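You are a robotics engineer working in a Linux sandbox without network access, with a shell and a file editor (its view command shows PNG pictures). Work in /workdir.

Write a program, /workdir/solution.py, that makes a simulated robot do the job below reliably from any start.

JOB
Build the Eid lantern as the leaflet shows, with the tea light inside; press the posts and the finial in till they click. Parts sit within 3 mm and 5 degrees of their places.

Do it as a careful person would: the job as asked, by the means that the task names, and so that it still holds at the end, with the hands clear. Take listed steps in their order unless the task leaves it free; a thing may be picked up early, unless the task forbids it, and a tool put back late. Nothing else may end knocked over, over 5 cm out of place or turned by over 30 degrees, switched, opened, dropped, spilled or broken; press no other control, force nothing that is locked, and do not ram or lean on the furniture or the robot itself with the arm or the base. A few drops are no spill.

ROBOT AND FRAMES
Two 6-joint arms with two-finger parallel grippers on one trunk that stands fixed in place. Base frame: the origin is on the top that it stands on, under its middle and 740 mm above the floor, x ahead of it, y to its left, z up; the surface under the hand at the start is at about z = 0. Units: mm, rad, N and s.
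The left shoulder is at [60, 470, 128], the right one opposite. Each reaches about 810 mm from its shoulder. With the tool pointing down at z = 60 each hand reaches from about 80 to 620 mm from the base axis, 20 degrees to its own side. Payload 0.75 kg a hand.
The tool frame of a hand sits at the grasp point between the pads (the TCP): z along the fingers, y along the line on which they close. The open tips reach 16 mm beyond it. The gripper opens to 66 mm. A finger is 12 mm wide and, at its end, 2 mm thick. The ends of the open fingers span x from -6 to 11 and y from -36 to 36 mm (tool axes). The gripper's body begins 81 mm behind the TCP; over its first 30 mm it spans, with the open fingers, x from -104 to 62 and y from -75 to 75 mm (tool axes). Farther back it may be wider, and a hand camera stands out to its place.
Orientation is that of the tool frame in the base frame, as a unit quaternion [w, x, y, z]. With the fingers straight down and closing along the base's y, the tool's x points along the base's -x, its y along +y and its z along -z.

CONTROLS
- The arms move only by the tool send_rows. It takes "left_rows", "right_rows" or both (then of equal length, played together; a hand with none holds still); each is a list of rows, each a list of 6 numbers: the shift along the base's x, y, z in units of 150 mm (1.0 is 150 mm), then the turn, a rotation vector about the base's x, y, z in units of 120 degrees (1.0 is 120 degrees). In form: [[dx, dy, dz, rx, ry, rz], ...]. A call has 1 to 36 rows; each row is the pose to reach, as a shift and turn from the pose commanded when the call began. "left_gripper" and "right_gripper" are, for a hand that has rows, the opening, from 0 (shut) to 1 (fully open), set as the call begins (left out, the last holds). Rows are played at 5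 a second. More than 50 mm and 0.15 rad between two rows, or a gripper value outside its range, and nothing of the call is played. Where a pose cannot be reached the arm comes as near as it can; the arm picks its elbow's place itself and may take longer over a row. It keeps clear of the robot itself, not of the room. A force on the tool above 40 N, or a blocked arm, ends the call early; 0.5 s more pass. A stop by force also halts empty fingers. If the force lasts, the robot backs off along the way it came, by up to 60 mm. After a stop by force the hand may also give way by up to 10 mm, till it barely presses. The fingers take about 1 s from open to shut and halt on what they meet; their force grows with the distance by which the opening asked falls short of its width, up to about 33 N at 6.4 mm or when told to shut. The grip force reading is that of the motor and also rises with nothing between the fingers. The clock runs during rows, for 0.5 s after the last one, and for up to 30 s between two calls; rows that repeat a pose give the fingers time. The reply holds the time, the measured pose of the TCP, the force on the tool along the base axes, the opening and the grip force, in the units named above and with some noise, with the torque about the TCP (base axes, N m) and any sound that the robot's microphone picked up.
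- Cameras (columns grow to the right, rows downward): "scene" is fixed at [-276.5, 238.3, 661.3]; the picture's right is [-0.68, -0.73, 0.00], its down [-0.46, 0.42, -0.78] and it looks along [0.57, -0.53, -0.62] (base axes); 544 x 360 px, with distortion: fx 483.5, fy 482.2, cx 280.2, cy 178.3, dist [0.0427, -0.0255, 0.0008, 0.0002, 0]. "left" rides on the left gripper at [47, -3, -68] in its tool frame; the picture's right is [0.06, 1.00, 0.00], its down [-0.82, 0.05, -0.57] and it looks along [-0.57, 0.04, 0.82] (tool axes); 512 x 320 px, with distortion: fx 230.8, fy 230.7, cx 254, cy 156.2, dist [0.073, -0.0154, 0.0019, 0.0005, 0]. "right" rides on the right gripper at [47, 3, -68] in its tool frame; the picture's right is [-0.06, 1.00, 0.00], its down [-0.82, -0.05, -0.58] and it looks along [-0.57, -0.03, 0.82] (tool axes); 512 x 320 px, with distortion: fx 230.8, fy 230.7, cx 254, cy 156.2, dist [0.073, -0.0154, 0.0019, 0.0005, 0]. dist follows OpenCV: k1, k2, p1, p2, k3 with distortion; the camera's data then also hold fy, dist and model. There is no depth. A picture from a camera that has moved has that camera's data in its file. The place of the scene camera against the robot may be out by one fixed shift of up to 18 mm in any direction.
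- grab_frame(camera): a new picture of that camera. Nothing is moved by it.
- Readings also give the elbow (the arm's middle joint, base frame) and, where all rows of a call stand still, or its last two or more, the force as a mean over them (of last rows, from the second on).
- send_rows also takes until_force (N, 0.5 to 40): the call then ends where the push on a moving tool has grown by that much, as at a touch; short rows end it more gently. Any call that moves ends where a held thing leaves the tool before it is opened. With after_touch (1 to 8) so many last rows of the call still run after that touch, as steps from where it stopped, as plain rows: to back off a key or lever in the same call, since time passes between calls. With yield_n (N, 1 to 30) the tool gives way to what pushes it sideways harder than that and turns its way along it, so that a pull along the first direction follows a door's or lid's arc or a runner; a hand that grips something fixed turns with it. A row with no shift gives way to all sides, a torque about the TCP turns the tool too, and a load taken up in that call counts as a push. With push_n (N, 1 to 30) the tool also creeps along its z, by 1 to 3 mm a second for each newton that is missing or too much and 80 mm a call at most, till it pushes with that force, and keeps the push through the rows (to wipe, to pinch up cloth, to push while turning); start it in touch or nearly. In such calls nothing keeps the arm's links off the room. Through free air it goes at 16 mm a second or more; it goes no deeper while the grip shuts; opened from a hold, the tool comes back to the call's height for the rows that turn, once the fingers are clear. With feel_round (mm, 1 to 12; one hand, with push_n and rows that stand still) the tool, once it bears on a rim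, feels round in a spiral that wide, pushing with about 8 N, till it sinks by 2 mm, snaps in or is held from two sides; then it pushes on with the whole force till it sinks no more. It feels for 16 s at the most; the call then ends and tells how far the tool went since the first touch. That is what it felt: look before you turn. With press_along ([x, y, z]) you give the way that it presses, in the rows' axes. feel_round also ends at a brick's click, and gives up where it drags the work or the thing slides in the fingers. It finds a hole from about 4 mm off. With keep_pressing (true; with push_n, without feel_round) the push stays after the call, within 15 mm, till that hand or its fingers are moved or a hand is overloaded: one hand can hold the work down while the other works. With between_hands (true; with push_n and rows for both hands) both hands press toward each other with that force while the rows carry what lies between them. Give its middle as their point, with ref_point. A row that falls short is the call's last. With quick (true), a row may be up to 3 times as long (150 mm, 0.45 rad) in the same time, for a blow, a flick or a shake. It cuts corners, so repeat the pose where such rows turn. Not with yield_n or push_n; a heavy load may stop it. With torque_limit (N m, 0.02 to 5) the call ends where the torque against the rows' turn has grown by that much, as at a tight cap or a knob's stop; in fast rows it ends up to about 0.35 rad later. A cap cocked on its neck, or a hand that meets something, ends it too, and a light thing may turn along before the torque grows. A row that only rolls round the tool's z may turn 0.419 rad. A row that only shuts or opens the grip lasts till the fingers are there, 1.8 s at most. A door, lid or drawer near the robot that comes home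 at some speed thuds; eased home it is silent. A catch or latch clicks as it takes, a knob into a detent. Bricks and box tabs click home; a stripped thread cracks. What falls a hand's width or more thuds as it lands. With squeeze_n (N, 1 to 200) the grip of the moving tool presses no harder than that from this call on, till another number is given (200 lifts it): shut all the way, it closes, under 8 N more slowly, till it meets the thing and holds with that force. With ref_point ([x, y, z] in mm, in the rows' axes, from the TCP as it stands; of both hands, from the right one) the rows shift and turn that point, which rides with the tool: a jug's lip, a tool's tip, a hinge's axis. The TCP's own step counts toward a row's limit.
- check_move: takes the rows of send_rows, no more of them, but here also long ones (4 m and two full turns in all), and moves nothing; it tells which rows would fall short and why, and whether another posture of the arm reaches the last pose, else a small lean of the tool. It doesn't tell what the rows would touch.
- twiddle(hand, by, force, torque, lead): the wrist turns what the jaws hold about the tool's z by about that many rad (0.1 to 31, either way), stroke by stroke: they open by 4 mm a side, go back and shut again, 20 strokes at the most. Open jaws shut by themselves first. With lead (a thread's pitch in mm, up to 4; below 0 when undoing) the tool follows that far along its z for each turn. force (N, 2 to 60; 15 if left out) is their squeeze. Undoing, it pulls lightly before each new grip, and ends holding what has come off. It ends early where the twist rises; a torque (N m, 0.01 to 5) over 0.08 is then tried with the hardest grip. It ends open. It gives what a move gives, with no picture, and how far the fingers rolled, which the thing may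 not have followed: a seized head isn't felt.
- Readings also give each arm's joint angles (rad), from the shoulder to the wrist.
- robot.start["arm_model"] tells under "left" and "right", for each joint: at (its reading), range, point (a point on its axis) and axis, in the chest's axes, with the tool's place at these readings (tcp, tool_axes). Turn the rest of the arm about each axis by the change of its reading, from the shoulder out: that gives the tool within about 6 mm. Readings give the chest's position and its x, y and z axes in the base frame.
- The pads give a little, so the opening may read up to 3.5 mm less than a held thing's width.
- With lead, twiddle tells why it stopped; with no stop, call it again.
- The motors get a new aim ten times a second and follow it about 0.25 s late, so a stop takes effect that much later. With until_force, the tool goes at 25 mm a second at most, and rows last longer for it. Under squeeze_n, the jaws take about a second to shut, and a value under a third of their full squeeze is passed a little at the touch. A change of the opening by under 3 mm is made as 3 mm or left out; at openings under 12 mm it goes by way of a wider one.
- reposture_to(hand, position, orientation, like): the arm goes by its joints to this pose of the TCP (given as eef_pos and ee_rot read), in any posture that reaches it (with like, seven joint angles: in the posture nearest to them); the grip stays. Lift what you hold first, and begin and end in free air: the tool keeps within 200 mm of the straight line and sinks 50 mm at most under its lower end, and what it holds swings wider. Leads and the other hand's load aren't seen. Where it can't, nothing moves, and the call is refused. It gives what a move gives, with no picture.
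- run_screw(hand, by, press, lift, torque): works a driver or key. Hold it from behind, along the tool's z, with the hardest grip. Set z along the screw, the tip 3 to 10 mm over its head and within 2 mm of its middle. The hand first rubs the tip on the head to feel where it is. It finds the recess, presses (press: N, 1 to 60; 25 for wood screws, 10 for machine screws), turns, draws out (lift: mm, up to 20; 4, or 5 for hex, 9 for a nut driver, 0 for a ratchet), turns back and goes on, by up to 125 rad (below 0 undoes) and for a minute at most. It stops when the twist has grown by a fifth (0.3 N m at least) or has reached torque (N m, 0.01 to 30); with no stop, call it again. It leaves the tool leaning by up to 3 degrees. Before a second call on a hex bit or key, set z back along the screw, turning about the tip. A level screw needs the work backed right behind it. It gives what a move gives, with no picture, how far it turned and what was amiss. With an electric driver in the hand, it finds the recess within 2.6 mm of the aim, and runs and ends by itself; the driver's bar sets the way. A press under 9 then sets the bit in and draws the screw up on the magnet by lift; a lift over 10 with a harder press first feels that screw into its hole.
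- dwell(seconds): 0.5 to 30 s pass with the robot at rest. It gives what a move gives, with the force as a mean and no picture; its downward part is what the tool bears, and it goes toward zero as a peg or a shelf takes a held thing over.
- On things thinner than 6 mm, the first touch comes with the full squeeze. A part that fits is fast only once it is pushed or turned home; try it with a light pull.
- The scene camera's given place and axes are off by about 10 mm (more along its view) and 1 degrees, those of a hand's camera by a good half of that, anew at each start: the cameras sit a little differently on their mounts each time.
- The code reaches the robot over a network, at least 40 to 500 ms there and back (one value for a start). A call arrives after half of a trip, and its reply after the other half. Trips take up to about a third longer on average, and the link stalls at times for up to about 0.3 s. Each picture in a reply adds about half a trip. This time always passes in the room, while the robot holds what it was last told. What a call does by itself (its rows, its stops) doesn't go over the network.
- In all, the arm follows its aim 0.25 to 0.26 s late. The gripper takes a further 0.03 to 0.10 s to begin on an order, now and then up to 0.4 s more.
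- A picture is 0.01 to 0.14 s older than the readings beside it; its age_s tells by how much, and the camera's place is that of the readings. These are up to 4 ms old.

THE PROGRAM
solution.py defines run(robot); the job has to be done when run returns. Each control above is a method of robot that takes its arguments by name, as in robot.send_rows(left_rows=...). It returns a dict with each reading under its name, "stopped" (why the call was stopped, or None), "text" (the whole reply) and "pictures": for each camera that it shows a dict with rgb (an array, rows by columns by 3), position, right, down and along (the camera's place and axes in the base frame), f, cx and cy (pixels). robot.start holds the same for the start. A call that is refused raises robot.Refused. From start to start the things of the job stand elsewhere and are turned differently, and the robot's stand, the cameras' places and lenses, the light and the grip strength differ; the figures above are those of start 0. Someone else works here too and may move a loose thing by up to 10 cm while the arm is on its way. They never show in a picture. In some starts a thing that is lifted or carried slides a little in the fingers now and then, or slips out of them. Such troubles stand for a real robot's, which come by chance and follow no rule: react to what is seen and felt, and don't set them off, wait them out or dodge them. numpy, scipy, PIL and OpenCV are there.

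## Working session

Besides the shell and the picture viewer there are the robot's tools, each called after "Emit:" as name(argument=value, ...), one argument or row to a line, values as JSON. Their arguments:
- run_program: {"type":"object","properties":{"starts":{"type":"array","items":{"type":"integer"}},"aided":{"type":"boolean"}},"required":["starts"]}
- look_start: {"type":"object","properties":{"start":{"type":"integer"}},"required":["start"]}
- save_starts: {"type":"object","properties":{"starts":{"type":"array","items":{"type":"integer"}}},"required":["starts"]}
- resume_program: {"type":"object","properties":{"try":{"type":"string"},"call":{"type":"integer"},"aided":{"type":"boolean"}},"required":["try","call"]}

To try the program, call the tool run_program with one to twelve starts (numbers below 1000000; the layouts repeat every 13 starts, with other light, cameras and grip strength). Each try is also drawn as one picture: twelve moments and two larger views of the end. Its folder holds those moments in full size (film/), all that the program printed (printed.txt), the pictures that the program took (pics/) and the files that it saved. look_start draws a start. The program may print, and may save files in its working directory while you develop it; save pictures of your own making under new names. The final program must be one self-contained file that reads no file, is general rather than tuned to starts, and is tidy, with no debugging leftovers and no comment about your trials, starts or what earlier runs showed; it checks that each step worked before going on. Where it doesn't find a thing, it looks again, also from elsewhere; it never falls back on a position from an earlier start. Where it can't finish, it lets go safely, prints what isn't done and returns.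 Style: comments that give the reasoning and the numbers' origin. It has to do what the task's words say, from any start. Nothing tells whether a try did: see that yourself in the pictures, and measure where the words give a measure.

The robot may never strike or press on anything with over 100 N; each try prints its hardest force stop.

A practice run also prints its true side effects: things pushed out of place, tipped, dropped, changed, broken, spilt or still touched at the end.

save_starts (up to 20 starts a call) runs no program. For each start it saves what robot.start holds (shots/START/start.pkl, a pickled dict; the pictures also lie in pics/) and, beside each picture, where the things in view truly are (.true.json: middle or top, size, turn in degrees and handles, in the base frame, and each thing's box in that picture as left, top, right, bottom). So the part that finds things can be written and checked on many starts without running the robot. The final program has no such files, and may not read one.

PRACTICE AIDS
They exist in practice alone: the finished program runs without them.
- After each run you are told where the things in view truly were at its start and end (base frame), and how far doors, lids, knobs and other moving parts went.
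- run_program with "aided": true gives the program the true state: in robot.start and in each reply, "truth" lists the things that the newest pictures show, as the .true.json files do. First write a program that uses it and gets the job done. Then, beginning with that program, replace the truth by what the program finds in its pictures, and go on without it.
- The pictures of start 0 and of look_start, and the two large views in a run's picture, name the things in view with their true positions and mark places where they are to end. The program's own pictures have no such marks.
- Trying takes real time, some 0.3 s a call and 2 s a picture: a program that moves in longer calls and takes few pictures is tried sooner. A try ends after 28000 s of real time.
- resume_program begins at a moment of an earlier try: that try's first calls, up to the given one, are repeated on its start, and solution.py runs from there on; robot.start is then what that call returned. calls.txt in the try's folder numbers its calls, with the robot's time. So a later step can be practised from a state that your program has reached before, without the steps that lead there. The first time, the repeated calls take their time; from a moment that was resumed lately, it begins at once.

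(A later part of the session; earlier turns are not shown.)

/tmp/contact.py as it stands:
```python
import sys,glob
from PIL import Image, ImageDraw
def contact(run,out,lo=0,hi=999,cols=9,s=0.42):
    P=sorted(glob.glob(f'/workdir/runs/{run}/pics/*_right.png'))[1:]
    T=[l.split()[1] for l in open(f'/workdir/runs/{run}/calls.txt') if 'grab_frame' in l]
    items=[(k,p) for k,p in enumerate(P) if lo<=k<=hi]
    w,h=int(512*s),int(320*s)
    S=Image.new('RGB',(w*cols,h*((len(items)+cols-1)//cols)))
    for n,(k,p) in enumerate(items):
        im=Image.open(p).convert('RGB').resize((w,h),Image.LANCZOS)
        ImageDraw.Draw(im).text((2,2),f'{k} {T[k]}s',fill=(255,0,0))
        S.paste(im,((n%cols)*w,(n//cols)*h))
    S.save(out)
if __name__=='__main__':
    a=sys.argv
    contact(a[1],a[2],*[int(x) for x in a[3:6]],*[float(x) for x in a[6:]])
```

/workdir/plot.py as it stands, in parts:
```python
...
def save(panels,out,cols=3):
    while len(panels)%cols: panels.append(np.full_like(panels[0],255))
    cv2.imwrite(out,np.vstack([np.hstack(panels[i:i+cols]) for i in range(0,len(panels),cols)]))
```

Emit:
run_program(
  starts=[11001,11002,11003,11004,11005,11006,11007,11008,11009,11010,11011,11012],
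)

```text
start 11001: the program ran to its end; ended at 603 s after 402 calls; force stops 0; side effects: none; picture: runs/096_start11001/film.png
truly, at the start (base frame, mm): lantern base middle [425.0, -204.0, 11.0], turned 83.0 degrees; green lantern panel middle [356.0, 36.0, 57.0], turned -66.0 degrees; purple lantern panel middle [325.0, 22.0, 57.0], turned -66.0 degrees; purple lantern panel middle [263.0, -6.0, 57.0], turned -66.0 degrees; green lantern panel middle [294.0, 8.0, 57.0], turned -66.0 degrees; battery tea light middle [200.0, -519.0, 18.0], turned -153.0 degrees; lantern roof middle [191.0, -316.0, 37.0], turned -117.0 degrees; lantern post middle [155.0, -24.0, 65.0], turned -66.0 degrees; lantern post middle [178.0, -75.0, 65.0], turned -66.0 degrees; lantern post middle [205.0, -1.0, 65.0], turned -66.0 degrees; lantern post middle [228.0, -52.0, 65.0], turned -66.0 degrees; crescent finial middle [311.0, -223.0, 9.0], turned -28.0 degrees; lantern parts rack middle [253.0, -10.0, 11.0], turned -66.0 degrees; green t-shirt middle [304.0, 208.0, 23.0], its own corners (two of the hem, then the upper outer ends) [[215.0, 188.0, 2.0], [285.0, 129.0, 15.0], [359.0, 120.0, 11.0], [269.0, 309.0, 1.0]], the middle of its top edge [411.0, 175.0, 14.0], 24% lying open; lantern parts board middle [289.0, -397.0, 10.0], turned -93.0 degrees; lantern leaflet middle [619.0, -220.0, 133.0], turned -90.0 degrees
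truly, at the end (base frame, mm): lantern base middle [422.0, -201.0, 11.0], turned 84.0 degrees; green lantern panel middle [426.0, -159.0, 67.0], turned 175.0 degrees; purple lantern panel middle [464.0, -204.0, 67.0], turned -96.0 degrees; purple lantern panel middle [380.0, -196.0, 67.0], turned -96.0 degrees; green lantern panel middle [419.0, -242.0, 67.0], turned 174.0 degrees; lantern roof middle [421.0, -200.0, 142.0], turned 174.0 degrees; lantern post middle [376.0, -238.0, 62.0], turned 174.0 degrees; lantern post middle [384.0, -155.0, 62.0], turned -96.0 degrees; lantern post middle [460.0, -246.0, 62.0], turned 175.0 degrees; lantern post middle [468.0, -163.0, 62.0], turned -96.0 degrees; crescent finial middle [421.0, -200.0, 186.0], turned -6.0 degrees; green t-shirt middle [304.0, 208.0, 23.0], its own corners (two of the hem, then the upper outer ends) [[215.0, 188.0, 2.0], [285.0, 129.0, 15.0], [359.0, 120.0, 11.0], [269.0, 309.0, 1.0]], the middle of its top edge [411.0, 175.0, 14.0], 24% lying open; lantern leaflet middle [619.0, -220.0, 133.0], turned -90.0 degrees; lantern parts board middle [289.0, -397.0, 10.0], turned -93.0 degrees
The lantern is built.

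start 11002: the program ran to its end; ended at 663 s after 418 calls; force stops 0; side effects: none; picture: runs/096_start11002/film.png
truly, at the start (base frame, mm): lantern base middle [281.0, -191.0, 11.0], turned 177.0 degrees; green lantern panel middle [462.0, -46.0, 57.0], turned -96.0 degrees; purple lantern panel middle [428.0, -43.0, 57.0], turned -96.0 degrees; purple lantern panel middle [360.0, -36.0, 57.0], turned -96.0 degrees; green lantern panel middle [394.0, -40.0, 57.0], turned -96.0 degrees; battery tea light middle [349.0, -537.0, 18.0], turned -109.0 degrees; lantern roof middle [376.0, -325.0, 39.0], turned -88.0 degrees; lantern post middle [258.0, 2.0, 65.0], turned -96.0 degrees; lantern post middle [252.0, -54.0, 65.0], turned -96.0 degrees; lantern post middle [312.0, -4.0, 65.0], turned -96.0 degrees; lantern post middle [307.0, -59.0, 65.0], turned -96.0 degrees; crescent finial middle [203.0, -482.0, 9.0], turned 40.0 degrees; lantern parts board middle [325.0, -405.0, 10.0], turned -90.0 degrees; green t-shirt middle [304.0, 208.0, 23.0], its own corners (two of the hem, then the upper outer ends) [[215.0, 188.0, 2.0], [285.0, 129.0, 15.0], [359.0, 120.0, 11.0], [269.0, 309.0, 1.0]], the middle of its top edge [411.0, 175.0, 14.0], 24% lying open; lantern leaflet middle [612.0, -211.0, 133.0], turned -92.0 degrees; lantern parts rack middle [349.0, -35.0, 11.0], turned -96.0 degrees
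truly, at the end (base frame, mm): lantern base middle [273.0, -202.0, 11.0], turned 180.0 degrees; purple lantern panel middle [273.0, -161.0, 67.0], turned 180.0 degrees; green lantern panel middle [231.0, -201.0, 67.0], turned -90.0 degrees; lantern roof middle [272.0, -202.0, 142.0], turned -90.0 degrees; lantern post middle [231.0, -244.0, 62.0], turned -90.0 degrees; lantern post middle [231.0, -160.0, 62.0], turned -91.0 degrees; lantern post middle [315.0, -160.0, 62.0], turned -90.0 degrees; crescent finial middle [272.0, -201.0, 186.0], turned -90.0 degrees; green t-shirt middle [304.0, 208.0, 23.0], its own corners (two of the hem, then the upper outer ends) [[215.0, 188.0, 2.0], [285.0, 129.0, 15.0], [359.0, 120.0, 11.0], [269.0, 309.0, 1.0]], the middle of its top edge [411.0, 175.0, 14.0], 24% lying open; lantern parts rack middle [350.0, -36.0, 11.0], turned -96.0 degrees; lantern parts board middle [325.0, -405.0, 10.0], turned -90.0 degrees
The lantern is built.

start 11003: the program ran to its end; ended at 639 s after 511 calls; force stops 0; side effects: none; picture: runs/096_start11003/film.png
truly, at the start (base frame, mm): lantern base middle [274.0, -146.0, 11.0], turned 178.0 degrees; green lantern panel middle [318.0, 32.0, 57.0], turned -89.0 degrees; purple lantern panel middle [284.0, 31.0, 57.0], turned -89.0 degrees; purple lantern panel middle [216.0, 31.0, 57.0], turned -89.0 degrees; green lantern panel middle [250.0, 31.0, 57.0], turned -89.0 degrees; battery tea light middle [409.0, -83.0, 18.0], turned -82.0 degrees; lantern roof middle [350.0, -438.0, 37.0], turned -121.0 degrees; lantern post middle [110.0, 57.0, 65.0], turned -89.0 degrees; lantern post middle [111.0, 1.0, 65.0], turned -89.0 degrees; lantern post middle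 [165.0, 58.0, 65.0], turned -89.0 degrees; lantern post middle [166.0, 2.0, 65.0], turned -89.0 degrees; lantern parts rack middle [205.0, 31.0, 11.0], turned -89.0 degrees; lantern parts board middle [272.0, -367.0, 10.0], turned -68.0 degrees; green t-shirt middle [254.0, 258.0, 23.0], its own corners (two of the hem, then the upper outer ends) [[165.0, 238.0, 2.0], [235.0, 179.0, 15.0], [309.0, 170.0, 11.0], [219.0, 359.0, 1.0]], the middle of its top edge [361.0, 225.0, 14.0], 24% lying open; lantern leaflet middle [560.0, -200.0, 133.0], turned -92.0 degrees
truly, at the end (base frame, mm): lantern base middle [273.0, -157.0, 11.0], turned 174.0 degrees; green lantern panel middle [315.0, -161.0, 67.0], turned -96.0 degrees; purple lantern panel middle [269.0, -199.0, 67.0], turned 174.0 degrees; purple lantern panel middle [277.0, -115.0, 67.0], turned 174.0 degrees; green lantern panel middle [231.0, -154.0, 67.0], turned -95.0 degrees; battery tea light middle [273.0, -157.0, 36.0], turned -53.0 degrees; lantern roof middle [272.0, -157.0, 142.0], turned -5.0 degrees; lantern post middle [227.0, -195.0, 62.0], turned -96.0 degrees; lantern post middle [235.0, -111.0, 62.0], turned -96.0 degrees; lantern post middle [318.0, -120.0, 62.0], turned -96.0 degrees; crescent finial middle [272.0, -157.0, 186.0], turned -96.0 degrees; green t-shirt middle [254.0, 258.0, 23.0], its own corners (two of the hem, then the upper outer ends) [[165.0, 238.0, 2.0], [235.0, 179.0, 15.0], [309.0, 170.0, 11.0], [219.0, 359.0, 1.0]], the middle of its top edge [361.0, 225.0, 14.0], 24% lying open; lantern parts rack middle [205.0, 29.0, 11.0], turned -89.0 degrees; lantern parts board middle [273.0, -367.0, 10.0], turned -68.0 degrees
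The lantern is built.

start 11004: the program ran to its end; ended at 658 s after 396 calls; force stops 0; side effects: none; picture: runs/096_start11004/film.png
truly, at the start (base frame, mm): lantern base middle [338.0, -187.0, 11.0], turned -96.0 degrees; green lantern panel middle [402.0, 19.0, 57.0], turned -95.0 degrees; purple lantern panel middle [368.0, 22.0, 57.0], turned -95.0 degrees; purple lantern panel middle [300.0, 28.0, 57.0], turned -95.0 degrees; green lantern panel middle [334.0, 25.0, 57.0], turned -95.0 degrees; battery tea light middle [145.0, -158.0, 18.0], turned 165.0 degrees; lantern roof middle [319.0, -487.0, 37.0], turned -119.0 degrees; lantern post middle [198.0, 65.0, 65.0], turned -95.0 degrees; lantern post middle [193.0, 10.0, 65.0], turned -95.0 degrees; lantern post middle [252.0, 60.0, 65.0], turned -95.0 degrees; lantern post middle [247.0, 5.0, 65.0], turned -95.0 degrees; crescent finial middle [353.0, -373.0, 17.0], turned -174.0 degrees; lantern parts rack middle [290.0, 29.0, 11.0], turned -95.0 degrees; lantern parts board middle [280.0, -383.0, 10.0], turned -113.0 degrees; green t-shirt middle [304.0, 258.0, 23.0], its own corners (two of the hem, then the upper outer ends) [[215.0, 238.0, 2.0], [285.0, 179.0, 15.0], [359.0, 170.0, 11.0], [269.0, 359.0, 1.0]], the middle of its top edge [411.0, 225.0, 14.0], 24% lying open; lantern leaflet middle [587.0, -236.0, 133.0], turned -90.0 degrees
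truly, at the end (base frame, mm): lantern base middle [334.0, -190.0, 11.0], turned -96.0 degrees; green lantern panel middle [375.0, -193.0, 67.0], turned -96.0 degrees; purple lantern panel middle [329.0, -232.0, 67.0], turned 174.0 degrees; purple lantern panel middle [337.0, -148.0, 67.0], turned 174.0 degrees; green lantern panel middle [291.0, -186.0, 67.0], turned -96.0 degrees; lantern roof middle [333.0, -190.0, 142.0], turned -6.0 degrees; lantern post middle [288.0, -227.0, 62.0], turned -96.0 degrees; lantern post middle [296.0, -144.0, 62.0], turned -96.0 degrees; lantern post middle [371.0, -236.0, 62.0], turned 175.0 degrees; lantern post middle [380.0, -152.0, 62.0], turned -96.0 degrees; crescent finial middle [333.0, -190.0, 186.0], turned -97.0 degrees; green t-shirt middle [304.0, 258.0, 23.0], its own corners (two of the hem, then the upper outer ends) [[215.0, 238.0, 2.0], [285.0, 179.0, 15.0], [359.0, 170.0, 11.0], [269.0, 359.0, 1.0]], the middle of its top edge [411.0, 225.0, 14.0], 24% lying open; lantern parts rack middle [290.0, 29.0, 11.0], turned -95.0 degrees; lantern parts board middle [280.0, -382.0, 10.0], turned -113.0 degrees; lantern leaflet middle [587.0, -236.0, 133.0], turned -90.0 degrees
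The lantern is built.

start 11005: the program ran to its end; ended at 567 s after 420 calls; force stops 0; side effects: none; picture: runs/096_start11005/film.png
truly, at the start (base frame, mm): lantern base middle [372.0, -252.0, 11.0], turned 140.0 degrees; green lantern panel middle [381.0, -18.0, 57.0], turned -94.0 degrees; purple lantern panel middle [347.0, -16.0, 57.0], turned -94.0 degrees; purple lantern panel middle [279.0, -11.0, 57.0], turned -94.0 degrees; green lantern panel middle [313.0, -13.0, 57.0], turned -94.0 degrees; battery tea light middle [127.0, -339.0, 18.0], turned 2.0 degrees; lantern roof middle [384.0, -474.0, 39.0], turned 73.0 degrees; lantern post middle [175.0, 24.0, 65.0], turned -94.0 degrees; lantern post middle [172.0, -32.0, 65.0], turned -94.0 degrees; lantern post middle [230.0, 20.0, 65.0], turned -94.0 degrees; lantern post middle [226.0, -36.0, 65.0], turned -94.0 degrees; crescent finial middle [233.0, -281.0, 9.0], turned -175.0 degrees; lantern parts board middle [313.0, -444.0, 10.0], turned -92.0 degrees; lantern leaflet middle [584.0, -268.0, 133.0], turned -91.0 degrees; green t-shirt middle [304.0, 208.0, 23.0], its own corners (two of the hem, then the upper outer ends) [[215.0, 188.0, 2.0], [285.0, 129.0, 15.0], [359.0, 120.0, 11.0], [269.0, 309.0, 1.0]], the middle of its top edge [411.0, 175.0, 14.0], 24% lying open
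truly, at the end (base frame, mm): lantern base middle [370.0, -254.0, 11.0], turned 141.0 degrees; lantern roof middle [370.0, -253.0, 142.0], turned 141.0 degrees; lantern post middle [311.0, -260.0, 62.0], turned -130.0 degrees; lantern post middle [364.0, -195.0, 62.0], turned -130.0 degrees; crescent finial middle [370.0, -253.0, 186.0], turned 50.0 degrees; green t-shirt middle [304.0, 208.0, 23.0], its own corners (two of the hem, then the upper outer ends) [[215.0, 188.0, 2.0], [285.0, 129.0, 15.0], [359.0, 120.0, 11.0], [269.0, 309.0, 1.0]], the middle of its top edge [411.0, 175.0, 14.0], 24% lying open; lantern parts rack middle [268.0, -11.0, 11.0], turned -94.0 degrees; lantern leaflet middle [584.0, -268.0, 133.0], turned -91.0 degrees; lantern parts board middle [313.0, -444.0, 10.0], turned -92.0 degrees
The lantern is built.

start 11006: the program ran to its end; ended at 562 s after 413 calls; force stops 0; side effects: none; picture: runs/096_start11006/film.png
truly, at the start (base frame, mm): lantern base middle [281.0, -224.0, 11.0], turned -102.0 degrees; green lantern panel middle [381.0, -55.0, 57.0], turned -106.0 degrees; purple lantern panel middle [348.0, -45.0, 57.0], turned -106.0 degrees; purple lantern panel middle [283.0, -26.0, 57.0], turned -106.0 degrees; green lantern panel middle [316.0, -35.0, 57.0], turned -106.0 degrees; battery tea light middle [397.0, -202.0, 18.0], turned -54.0 degrees; lantern roof middle [386.0, -456.0, 37.0], turned 0.0 degrees; lantern post middle [190.0, 31.0, 65.0], turned -106.0 degrees; lantern post middle [174.0, -23.0, 65.0], turned -106.0 degrees; lantern post middle [242.0, 16.0, 65.0], turned -106.0 degrees; lantern post middle [226.0, -38.0, 65.0], turned -106.0 degrees; crescent finial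 middle [459.0, -276.0, 9.0], turned 101.0 degrees; lantern parts board middle [295.0, -395.0, 10.0], turned -96.0 degrees; green t-shirt middle [304.0, 208.0, 23.0], its own corners (two of the hem, then the upper outer ends) [[215.0, 188.0, 2.0], [285.0, 129.0, 15.0], [359.0, 120.0, 11.0], [269.0, 309.0, 1.0]], the middle of its top edge [411.0, 175.0, 14.0], 24% lying open; lantern leaflet middle [605.0, -221.0, 133.0], turned -90.0 degrees
truly, at the end (base frame, mm): lantern base middle [273.0, -234.0, 11.0], turned -101.0 degrees; purple lantern panel middle [281.0, -192.0, 67.0], turned 169.0 degrees; green lantern panel middle [232.0, -225.0, 67.0], turned -101.0 degrees; lantern roof middle [273.0, -234.0, 142.0], turned 80.0 degrees; lantern post middle [223.0, -267.0, 62.0], turned -102.0 degrees; lantern post middle [240.0, -184.0, 62.0], turned -101.0 degrees; lantern post middle [322.0, -201.0, 62.0], turned -101.0 degrees; crescent finial middle [273.0, -234.0, 186.0], turned -102.0 degrees; green t-shirt middle [304.0, 208.0, 23.0], its own corners (two of the hem, then the upper outer ends) [[215.0, 188.0, 2.0], [285.0, 129.0, 15.0], [359.0, 120.0, 11.0], [269.0, 309.0, 1.0]], the middle of its top edge [411.0, 175.0, 14.0], 24% lying open; lantern parts rack middle [273.0, -24.0, 11.0], turned -106.0 degrees; lantern parts board middle [295.0, -395.0, 10.0], turned -96.0 degrees
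The lantern is built.

start 11007: the program ran to its end; ended at 663 s after 394 calls; force stops 0; side effects: none; picture: runs/096_start11007/film.png
truly, at the start (base frame, mm): lantern base middle [367.0, -228.0, 11.0], turned 6.0 degrees; green lantern panel middle [350.0, -14.0, 57.0], turned -79.0 degrees; purple lantern panel middle [317.0, -20.0, 57.0], turned -79.0 degrees; purple lantern panel middle [250.0, -34.0, 57.0], turned -79.0 degrees; green lantern panel middle [283.0, -27.0, 57.0], turned -79.0 degrees; battery tea light middle [239.0, -374.0, 26.0], turned 86.0 degrees; lantern roof middle [387.0, -434.0, 39.0], turned 162.0 degrees; lantern post middle [141.0, -27.0, 65.0], turned -79.0 degrees; lantern post middle [152.0, -82.0, 65.0], turned -79.0 degrees; lantern post middle [195.0, -16.0, 65.0], turned -79.0 degrees; lantern post middle [206.0, -71.0, 65.0], turned -79.0 degrees; crescent finial middle [270.0, -523.0, 9.0], turned 141.0 degrees; green t-shirt middle [304.0, 208.0, 23.0], its own corners (two of the hem, then the upper outer ends) [[215.0, 188.0, 2.0], [285.0, 129.0, 15.0], [359.0, 120.0, 11.0], [269.0, 309.0, 1.0]], the middle of its top edge [411.0, 175.0, 14.0], 24% lying open; lantern parts board middle [280.0, -409.0, 10.0], turned -90.0 degrees; lantern leaflet middle [619.0, -220.0, 133.0], turned -90.0 degrees; lantern parts rack middle [240.0, -36.0, 11.0], turned -79.0 degrees
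truly, at the end (base frame, mm): lantern base middle [365.0, -232.0, 11.0], turned 3.0 degrees; green lantern panel middle [364.0, -190.0, 67.0], turned -177.0 degrees; purple lantern panel middle [323.0, -234.0, 67.0], turned -88.0 degrees; lantern roof middle [366.0, -233.0, 142.0], turned -177.0 degrees; lantern post middle [325.0, -276.0, 62.0], turned -177.0 degrees; lantern post middle [321.0, -192.0, 62.0], turned -178.0 degrees; lantern post middle [405.0, -188.0, 62.0], turned -178.0 degrees; crescent finial middle [366.0, -233.0, 186.0], turned -177.0 degrees; green t-shirt middle [304.0, 208.0, 23.0], its own corners (two of the hem, then the upper outer ends) [[215.0, 188.0, 2.0], [285.0, 129.0, 15.0], [359.0, 120.0, 11.0], [269.0, 309.0, 1.0]], the middle of its top edge [411.0, 175.0, 14.0], 24% lying open; lantern parts rack middle [240.0, -37.0, 11.0], turned -79.0 degrees; lantern leaflet middle [619.0, -220.0, 133.0], turned -90.0 degrees; lantern parts board middle [280.0, -409.0, 10.0], turned -90.0 degrees
The lantern is built.

start 11008: the program ran to its end; ended at 593 s after 404 calls; force stops 0; side effects: none; picture: runs/096_start11008/film.png
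truly, at the start (base frame, mm): lantern base middle [386.0, -207.0, 11.0], turned 75.0 degrees; green lantern panel middle [336.0, 7.0, 57.0], turned -86.0 degrees; purple lantern panel middle [302.0, 5.0, 57.0], turned -86.0 degrees; purple lantern panel middle [234.0, -1.0, 57.0], turned -86.0 degrees; green lantern panel middle [268.0, 2.0, 57.0], turned -86.0 degrees; battery tea light middle [245.0, -347.0, 26.0], turned -134.0 degrees; lantern roof middle [190.0, -162.0, 31.0], turned 107.0 degrees; lantern post middle [126.0, 19.0, 65.0], turned -86.0 degrees; lantern post middle [131.0, -37.0, 65.0], turned -86.0 degrees; lantern post middle [181.0, 23.0, 65.0], turned -86.0 degrees; lantern post middle [186.0, -33.0, 65.0], turned -86.0 degrees; crescent finial middle [424.0, -365.0, 9.0], turned -32.0 degrees; lantern parts rack middle [223.0, -2.0, 11.0], turned -86.0 degrees; lantern parts board middle [285.0, -377.0, 10.0], turned -88.0 degrees; lantern leaflet middle [571.0, -110.0, 133.0], turned -90.0 degrees; green t-shirt middle [254.0, 258.0, 23.0], its own corners (two of the hem, then the upper outer ends) [[165.0, 238.0, 2.0], [235.0, 179.0, 15.0], [309.0, 170.0, 11.0], [219.0, 359.0, 1.0]], the middle of its top edge [361.0, 225.0, 14.0], 24% lying open
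truly, at the end (base frame, mm): lantern base middle [375.0, -209.0, 11.0], turned 74.0 degrees; green lantern panel middle [416.0, -220.0, 67.0], turned -106.0 degrees; purple lantern panel middle [364.0, -249.0, 67.0], turned 164.0 degrees; purple lantern panel middle [388.0, -168.0, 67.0], turned 164.0 degrees; green lantern panel middle [335.0, -197.0, 67.0], turned -106.0 degrees; lantern roof middle [377.0, -208.0, 142.0], turned 164.0 degrees; lantern post middle [323.0, -238.0, 62.0], turned -106.0 degrees; lantern post middle [347.0, -157.0, 62.0], turned -106.0 degrees; lantern post middle [427.0, -180.0, 62.0], turned -106.0 degrees; crescent finial middle [377.0, -209.0, 186.0], turned 74.0 degrees; green t-shirt middle [254.0, 258.0, 23.0], its own corners (two of the hem, then the upper outer ends) [[165.0, 238.0, 2.0], [235.0, 179.0, 15.0], [309.0, 170.0, 11.0], [219.0, 359.0, 1.0]], the middle of its top edge [361.0, 225.0, 14.0], 24% lying open; lantern parts rack middle [223.0, -2.0, 11.0], turned -85.0 degrees; lantern leaflet middle [571.0, -110.0, 133.0], turned -90.0 degrees; lantern parts board middle [285.0, -377.0, 10.0], turned -88.0 degrees
The lantern is built.

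start 11009: the program ran to its end; ended at 610 s after 429 calls; force stops 0; side effects: none; picture: runs/096_start11009/film.png
truly, at the start (base frame, mm): lantern base middle [402.0, -250.0, 11.0], turned -7.0 degrees; green lantern panel middle [415.0, -57.0, 57.0], turned -91.0 degrees; purple lantern panel middle [382.0, -57.0, 57.0], turned -91.0 degrees; purple lantern panel middle [314.0, -56.0, 57.0], turned -91.0 degrees; green lantern panel middle [348.0, -57.0, 57.0], turned -91.0 degrees; battery tea light middle [409.0, -365.0, 26.0], turned -110.0 degrees; lantern roof middle [167.0, -213.0, 31.0], turned -14.0 degrees; lantern post middle [208.0, -27.0, 65.0], turned -91.0 degrees; lantern post middle [207.0, -83.0, 65.0], turned -91.0 degrees; lantern post middle [263.0, -27.0, 65.0], turned -91.0 degrees; lantern post middle [262.0, -83.0, 65.0], turned -91.0 degrees; crescent finial middle [373.0, -458.0, 17.0], turned 154.0 degrees; lantern parts board middle [308.0, -423.0, 10.0], turned -94.0 degrees; lantern leaflet middle [604.0, -239.0, 133.0], turned -90.0 degrees; green t-shirt middle [304.0, 208.0, 23.0], its own corners (two of the hem, then the upper outer ends) [[215.0, 188.0, 2.0], [285.0, 129.0, 15.0], [359.0, 120.0, 11.0], [269.0, 309.0, 1.0]], the middle of its top edge [411.0, 175.0, 14.0], 24% lying open; lantern parts rack middle [303.0, -56.0, 11.0], turned -91.0 degrees
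truly, at the end (base frame, mm): lantern base middle [395.0, -255.0, 11.0], turned -9.0 degrees; green lantern panel middle [402.0, -214.0, 67.0], turned 171.0 degrees; purple lantern panel middle [354.0, -249.0, 67.0], turned -99.0 degrees; lantern roof middle [396.0, -255.0, 142.0], turned -8.0 degrees; lantern post middle [347.0, -290.0, 62.0], turned 171.0 degrees; lantern post middle [360.0, -207.0, 62.0], turned -99.0 degrees; lantern post middle [443.0, -220.0, 62.0], turned 171.0 degrees; crescent finial middle [396.0, -255.0, 186.0], turned -9.0 degrees; green t-shirt middle [304.0, 208.0, 23.0], its own corners (two of the hem, then the upper outer ends) [[215.0, 188.0, 2.0], [285.0, 129.0, 15.0], [359.0, 120.0, 11.0], [269.0, 309.0, 1.0]], the middle of its top edge [411.0, 175.0, 14.0], 24% lying open; lantern leaflet middle [604.0, -239.0, 133.0], turned -90.0 degrees; lantern parts rack middle [301.0, -56.0, 11.0], turned -92.0 degrees; lantern parts board middle [308.0, -423.0, 10.0], turned -94.0 degrees
The lantern is built.

start 11010: the program ran to its end; ended at 654 s after 418 calls; force stops 0; side effects: none; picture: runs/096_start11010/film.png
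truly, at the start (base frame, mm): lantern base middle [285.0, -191.0, 11.0], turned 174.0 degrees; green lantern panel middle [417.0, -26.0, 57.0], turned -101.0 degrees; purple lantern panel middle [384.0, -19.0, 57.0], turned -101.0 degrees; purple lantern panel middle [317.0, -6.0, 57.0], turned -101.0 degrees; green lantern panel middle [350.0, -12.0, 57.0], turned -101.0 degrees; battery tea light middle [93.0, -231.0, 18.0], turned -60.0 degrees; lantern roof middle [327.0, -416.0, 39.0], turned -116.0 degrees; lantern post middle [219.0, 42.0, 65.0], turned -101.0 degrees; lantern post middle [208.0, -13.0, 65.0], turned -101.0 degrees; lantern post middle [273.0, 32.0, 65.0], turned -101.0 degrees; lantern post middle [262.0, -23.0, 65.0], turned -101.0 degrees; crescent finial middle [392.0, -230.0, 9.0], turned 143.0 degrees; lantern parts board middle [311.0, -390.0, 10.0], turned -88.0 degrees; lantern leaflet middle [569.0, -170.0, 133.0], turned -90.0 degrees; green t-shirt middle [254.0, 258.0, 23.0], its own corners (two of the hem, then the upper outer ends) [[165.0, 238.0, 2.0], [235.0, 179.0, 15.0], [309.0, 170.0, 11.0], [219.0, 359.0, 1.0]], the middle of its top edge [361.0, 225.0, 14.0], 24% lying open
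truly, at the end (base frame, mm): lantern base middle [277.0, -197.0, 11.0], turned 176.0 degrees; purple lantern panel middle [281.0, -155.0, 67.0], turned 176.0 degrees; green lantern panel middle [236.0, -194.0, 67.0], turned -94.0 degrees; lantern roof middle [277.0, -197.0, 142.0], turned -4.0 degrees; lantern post middle [233.0, -236.0, 62.0], turned -94.0 degrees; lantern post middle [238.0, -152.0, 62.0], turned -94.0 degrees; lantern post middle [322.0, -158.0, 62.0], turned -94.0 degrees; crescent finial middle [277.0, -197.0, 186.0], turned -94.0 degrees; green t-shirt middle [254.0, 258.0, 23.0], its own corners (two of the hem, then the upper outer ends) [[165.0, 238.0, 2.0], [235.0, 179.0, 15.0], [309.0, 170.0, 11.0], [219.0, 359.0, 1.0]], the middle of its top edge [361.0, 225.0, 14.0], 24% lying open; lantern parts rack middle [306.0, -4.0, 11.0], turned -101.0 degrees; lantern parts board middle [311.0, -390.0, 10.0], turned -88.0 degrees
The lantern is built.

start 11011: the program ran to its end; ended at 638 s after 431 calls; force stops 0; side effects: none; picture: runs/096_start11011/film.png
truly, at the start (base frame, mm): lantern base middle [360.0, -145.0, 11.0], turned -20.0 degrees; green lantern panel middle [330.0, 8.0, 57.0], turned -94.0 degrees; purple lantern panel middle [296.0, 11.0, 57.0], turned -94.0 degrees; purple lantern panel middle [228.0, 16.0, 57.0], turned -94.0 degrees; green lantern panel middle [262.0, 14.0, 57.0], turned -94.0 degrees; battery tea light middle [132.0, -168.0, 18.0], turned -154.0 degrees; lantern roof middle [305.0, -445.0, 37.0], turned -145.0 degrees; lantern post middle [125.0, 53.0, 65.0], turned -94.0 degrees; lantern post middle [121.0, -3.0, 65.0], turned -94.0 degrees; lantern post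 middle [180.0, 48.0, 65.0], turned -94.0 degrees; lantern post middle [176.0, -8.0, 65.0], turned -94.0 degrees; crescent finial middle [378.0, -265.0, 9.0], turned 87.0 degrees; lantern parts rack middle [218.0, 17.0, 11.0], turned -94.0 degrees; green t-shirt middle [254.0, 258.0, 23.0], its own corners (two of the hem, then the upper outer ends) [[165.0, 238.0, 2.0], [235.0, 179.0, 15.0], [309.0, 170.0, 11.0], [219.0, 359.0, 1.0]], the middle of its top edge [361.0, 225.0, 14.0], 24% lying open; lantern parts board middle [282.0, -347.0, 10.0], turned -95.0 degrees; lantern leaflet middle [569.0, -170.0, 133.0], turned -90.0 degrees
truly, at the end (base frame, mm): lantern base middle [354.0, -150.0, 11.0], turned -24.0 degrees; green lantern panel middle [392.0, -167.0, 67.0], turned -114.0 degrees; purple lantern panel middle [337.0, -189.0, 67.0], turned 156.0 degrees; purple lantern panel middle [371.0, -112.0, 67.0], turned 157.0 degrees; green lantern panel middle [315.0, -134.0, 67.0], turned -114.0 degrees; lantern roof middle [352.0, -151.0, 142.0], turned -114.0 degrees; lantern post middle [298.0, -172.0, 62.0], turned -114.0 degrees; lantern post middle [332.0, -95.0, 62.0], turned -114.0 degrees; lantern post middle [409.0, -129.0, 62.0], turned -114.0 degrees; crescent finial middle [352.0, -151.0, 186.0], turned -114.0 degrees; green t-shirt middle [254.0, 258.0, 23.0], its own corners (two of the hem, then the upper outer ends) [[165.0, 238.0, 2.0], [235.0, 179.0, 15.0], [309.0, 170.0, 11.0], [219.0, 359.0, 1.0]], the middle of its top edge [361.0, 225.0, 14.0], 24% lying open; lantern parts rack middle [218.0, 16.0, 11.0], turned -94.0 degrees; lantern leaflet middle [569.0, -170.0, 133.0], turned -90.0 degrees; lantern parts board middle [282.0,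 -347.0, 10.0], turned -95.0 degrees
The lantern is built.

start 11012: the program ran to its end; ended at 621 s after 393 calls; force stops 0; side effects: none; picture: runs/096_start11012/film.png
truly, at the start (base frame, mm): lantern base middle [344.0, -171.0, 11.0], turned -43.0 degrees; green lantern panel middle [431.0, 12.0, 57.0], turned -86.0 degrees; purple lantern panel middle [397.0, 10.0, 57.0], turned -86.0 degrees; purple lantern panel middle [329.0, 6.0, 57.0], turned -86.0 degrees; green lantern panel middle [363.0, 8.0, 57.0], turned -86.0 degrees; battery tea light middle [475.0, -136.0, 18.0], turned -58.0 degrees; lantern roof middle [409.0, -403.0, 37.0], turned -1.0 degrees; lantern post middle [222.0, 27.0, 65.0], turned -86.0 degrees; lantern post middle [225.0, -29.0, 65.0], turned -86.0 degrees; lantern post middle [277.0, 30.0, 65.0], turned -86.0 degrees; lantern post middle [280.0, -26.0, 65.0], turned -86.0 degrees; crescent finial middle [302.0, -470.0, 17.0], turned 158.0 degrees; lantern parts rack middle [318.0, 5.0, 11.0], turned -86.0 degrees; green t-shirt middle [304.0, 208.0, 23.0], its own corners (two of the hem, then the upper outer ends) [[215.0, 188.0, 2.0], [285.0, 129.0, 15.0], [359.0, 120.0, 11.0], [269.0, 309.0, 1.0]], the middle of its top edge [411.0, 175.0, 14.0], 24% lying open; lantern parts board middle [289.0, -454.0, 10.0], turned -88.0 degrees; lantern leaflet middle [618.0, -235.0, 133.0], turned -90.0 degrees
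truly, at the end (base frame, mm): lantern base middle [337.0, -178.0, 11.0], turned -44.0 degrees; green lantern panel middle [367.0, -207.0, 67.0], turned -134.0 degrees; purple lantern panel middle [308.0, -208.0, 67.0], turned -44.0 degrees; purple lantern panel middle [366.0, -148.0, 67.0], turned 136.0 degrees; green lantern panel middle [307.0, -149.0, 67.0], turned -134.0 degrees; battery tea light middle [337.0, -178.0, 36.0], turned 0.0 degrees; lantern roof middle [337.0, -178.0, 142.0], turned 46.0 degrees; lantern post middle [278.0, -179.0, 62.0], turned -134.0 degrees; lantern post middle [336.0, -119.0, 62.0], turned -134.0 degrees; lantern post middle [338.0, -237.0, 62.0], turned -134.0 degrees; lantern post middle [396.0, -177.0, 62.0], turned -134.0 degrees; crescent finial middle [337.0, -178.0, 186.0], turned -134.0 degrees; green t-shirt middle [304.0, 208.0, 23.0], its own corners (two of the hem, then the upper outer ends) [[215.0, 188.0, 2.0], [285.0, 129.0, 15.0], [359.0, 120.0, 11.0], [269.0, 309.0, 1.0]], the middle of its top edge [411.0, 175.0, 14.0], 24% lying open; lantern leaflet middle [618.0, -235.0, 133.0], turned -90.0 degrees; lantern parts board middle [289.0, -455.0, 10.0], turned -88.0 degrees; lantern parts rack middle [316.0, 3.0, 11.0], turned -86.0 degrees
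The lantern is built.
```

```bash
cd /workdir && for s in $(seq 11001 11012); do d=runs/096_start$s; echo "$s looks $(grep -c grab_frame $d/calls.txt) stops $(( $(grep -c reposture $d/calls.txt) - 1 ))"; python3 /tmp/contact.py 096_start$s /tmp/c_$s.png 0 120 16 0.225; done; python3 - <<'E'
from PIL import Image
for name,ss in (('a',range(11001,11005)),('b',range(11005,11009)),('c',range(11009,11013))):
    ims=[Image.open(f'/tmp/c_{s}.png') for s in ss]
    W=max(i.width for i in ims);H=sum(i.height+8 for i in ims)
    S=Image.new('RGB',(W,H),'white');y=0
    for i in ims: S.paste(i,(0,y)); y+=i.height+8
    S.point(lambda v:int(255*(v/255)**0.75)).save(f'/tmp/c3{name}.png');print(S.size)
E
```

```text
11001 looks 75 stops 0
11002 looks 75 stops 0
11003 looks 77 stops 1
11004 looks 75 stops 0
11005 looks 78 stops 0
11006 looks 78 stops 0
11007 looks 75 stops 0
11008 looks 77 stops 1
11009 looks 81 stops 0
11010 looks 75 stops 0
11011 looks 78 stops 0
11012 looks 75 stops 0
(1840, 1472)
(1840, 1472)
(1840, 1544)
```

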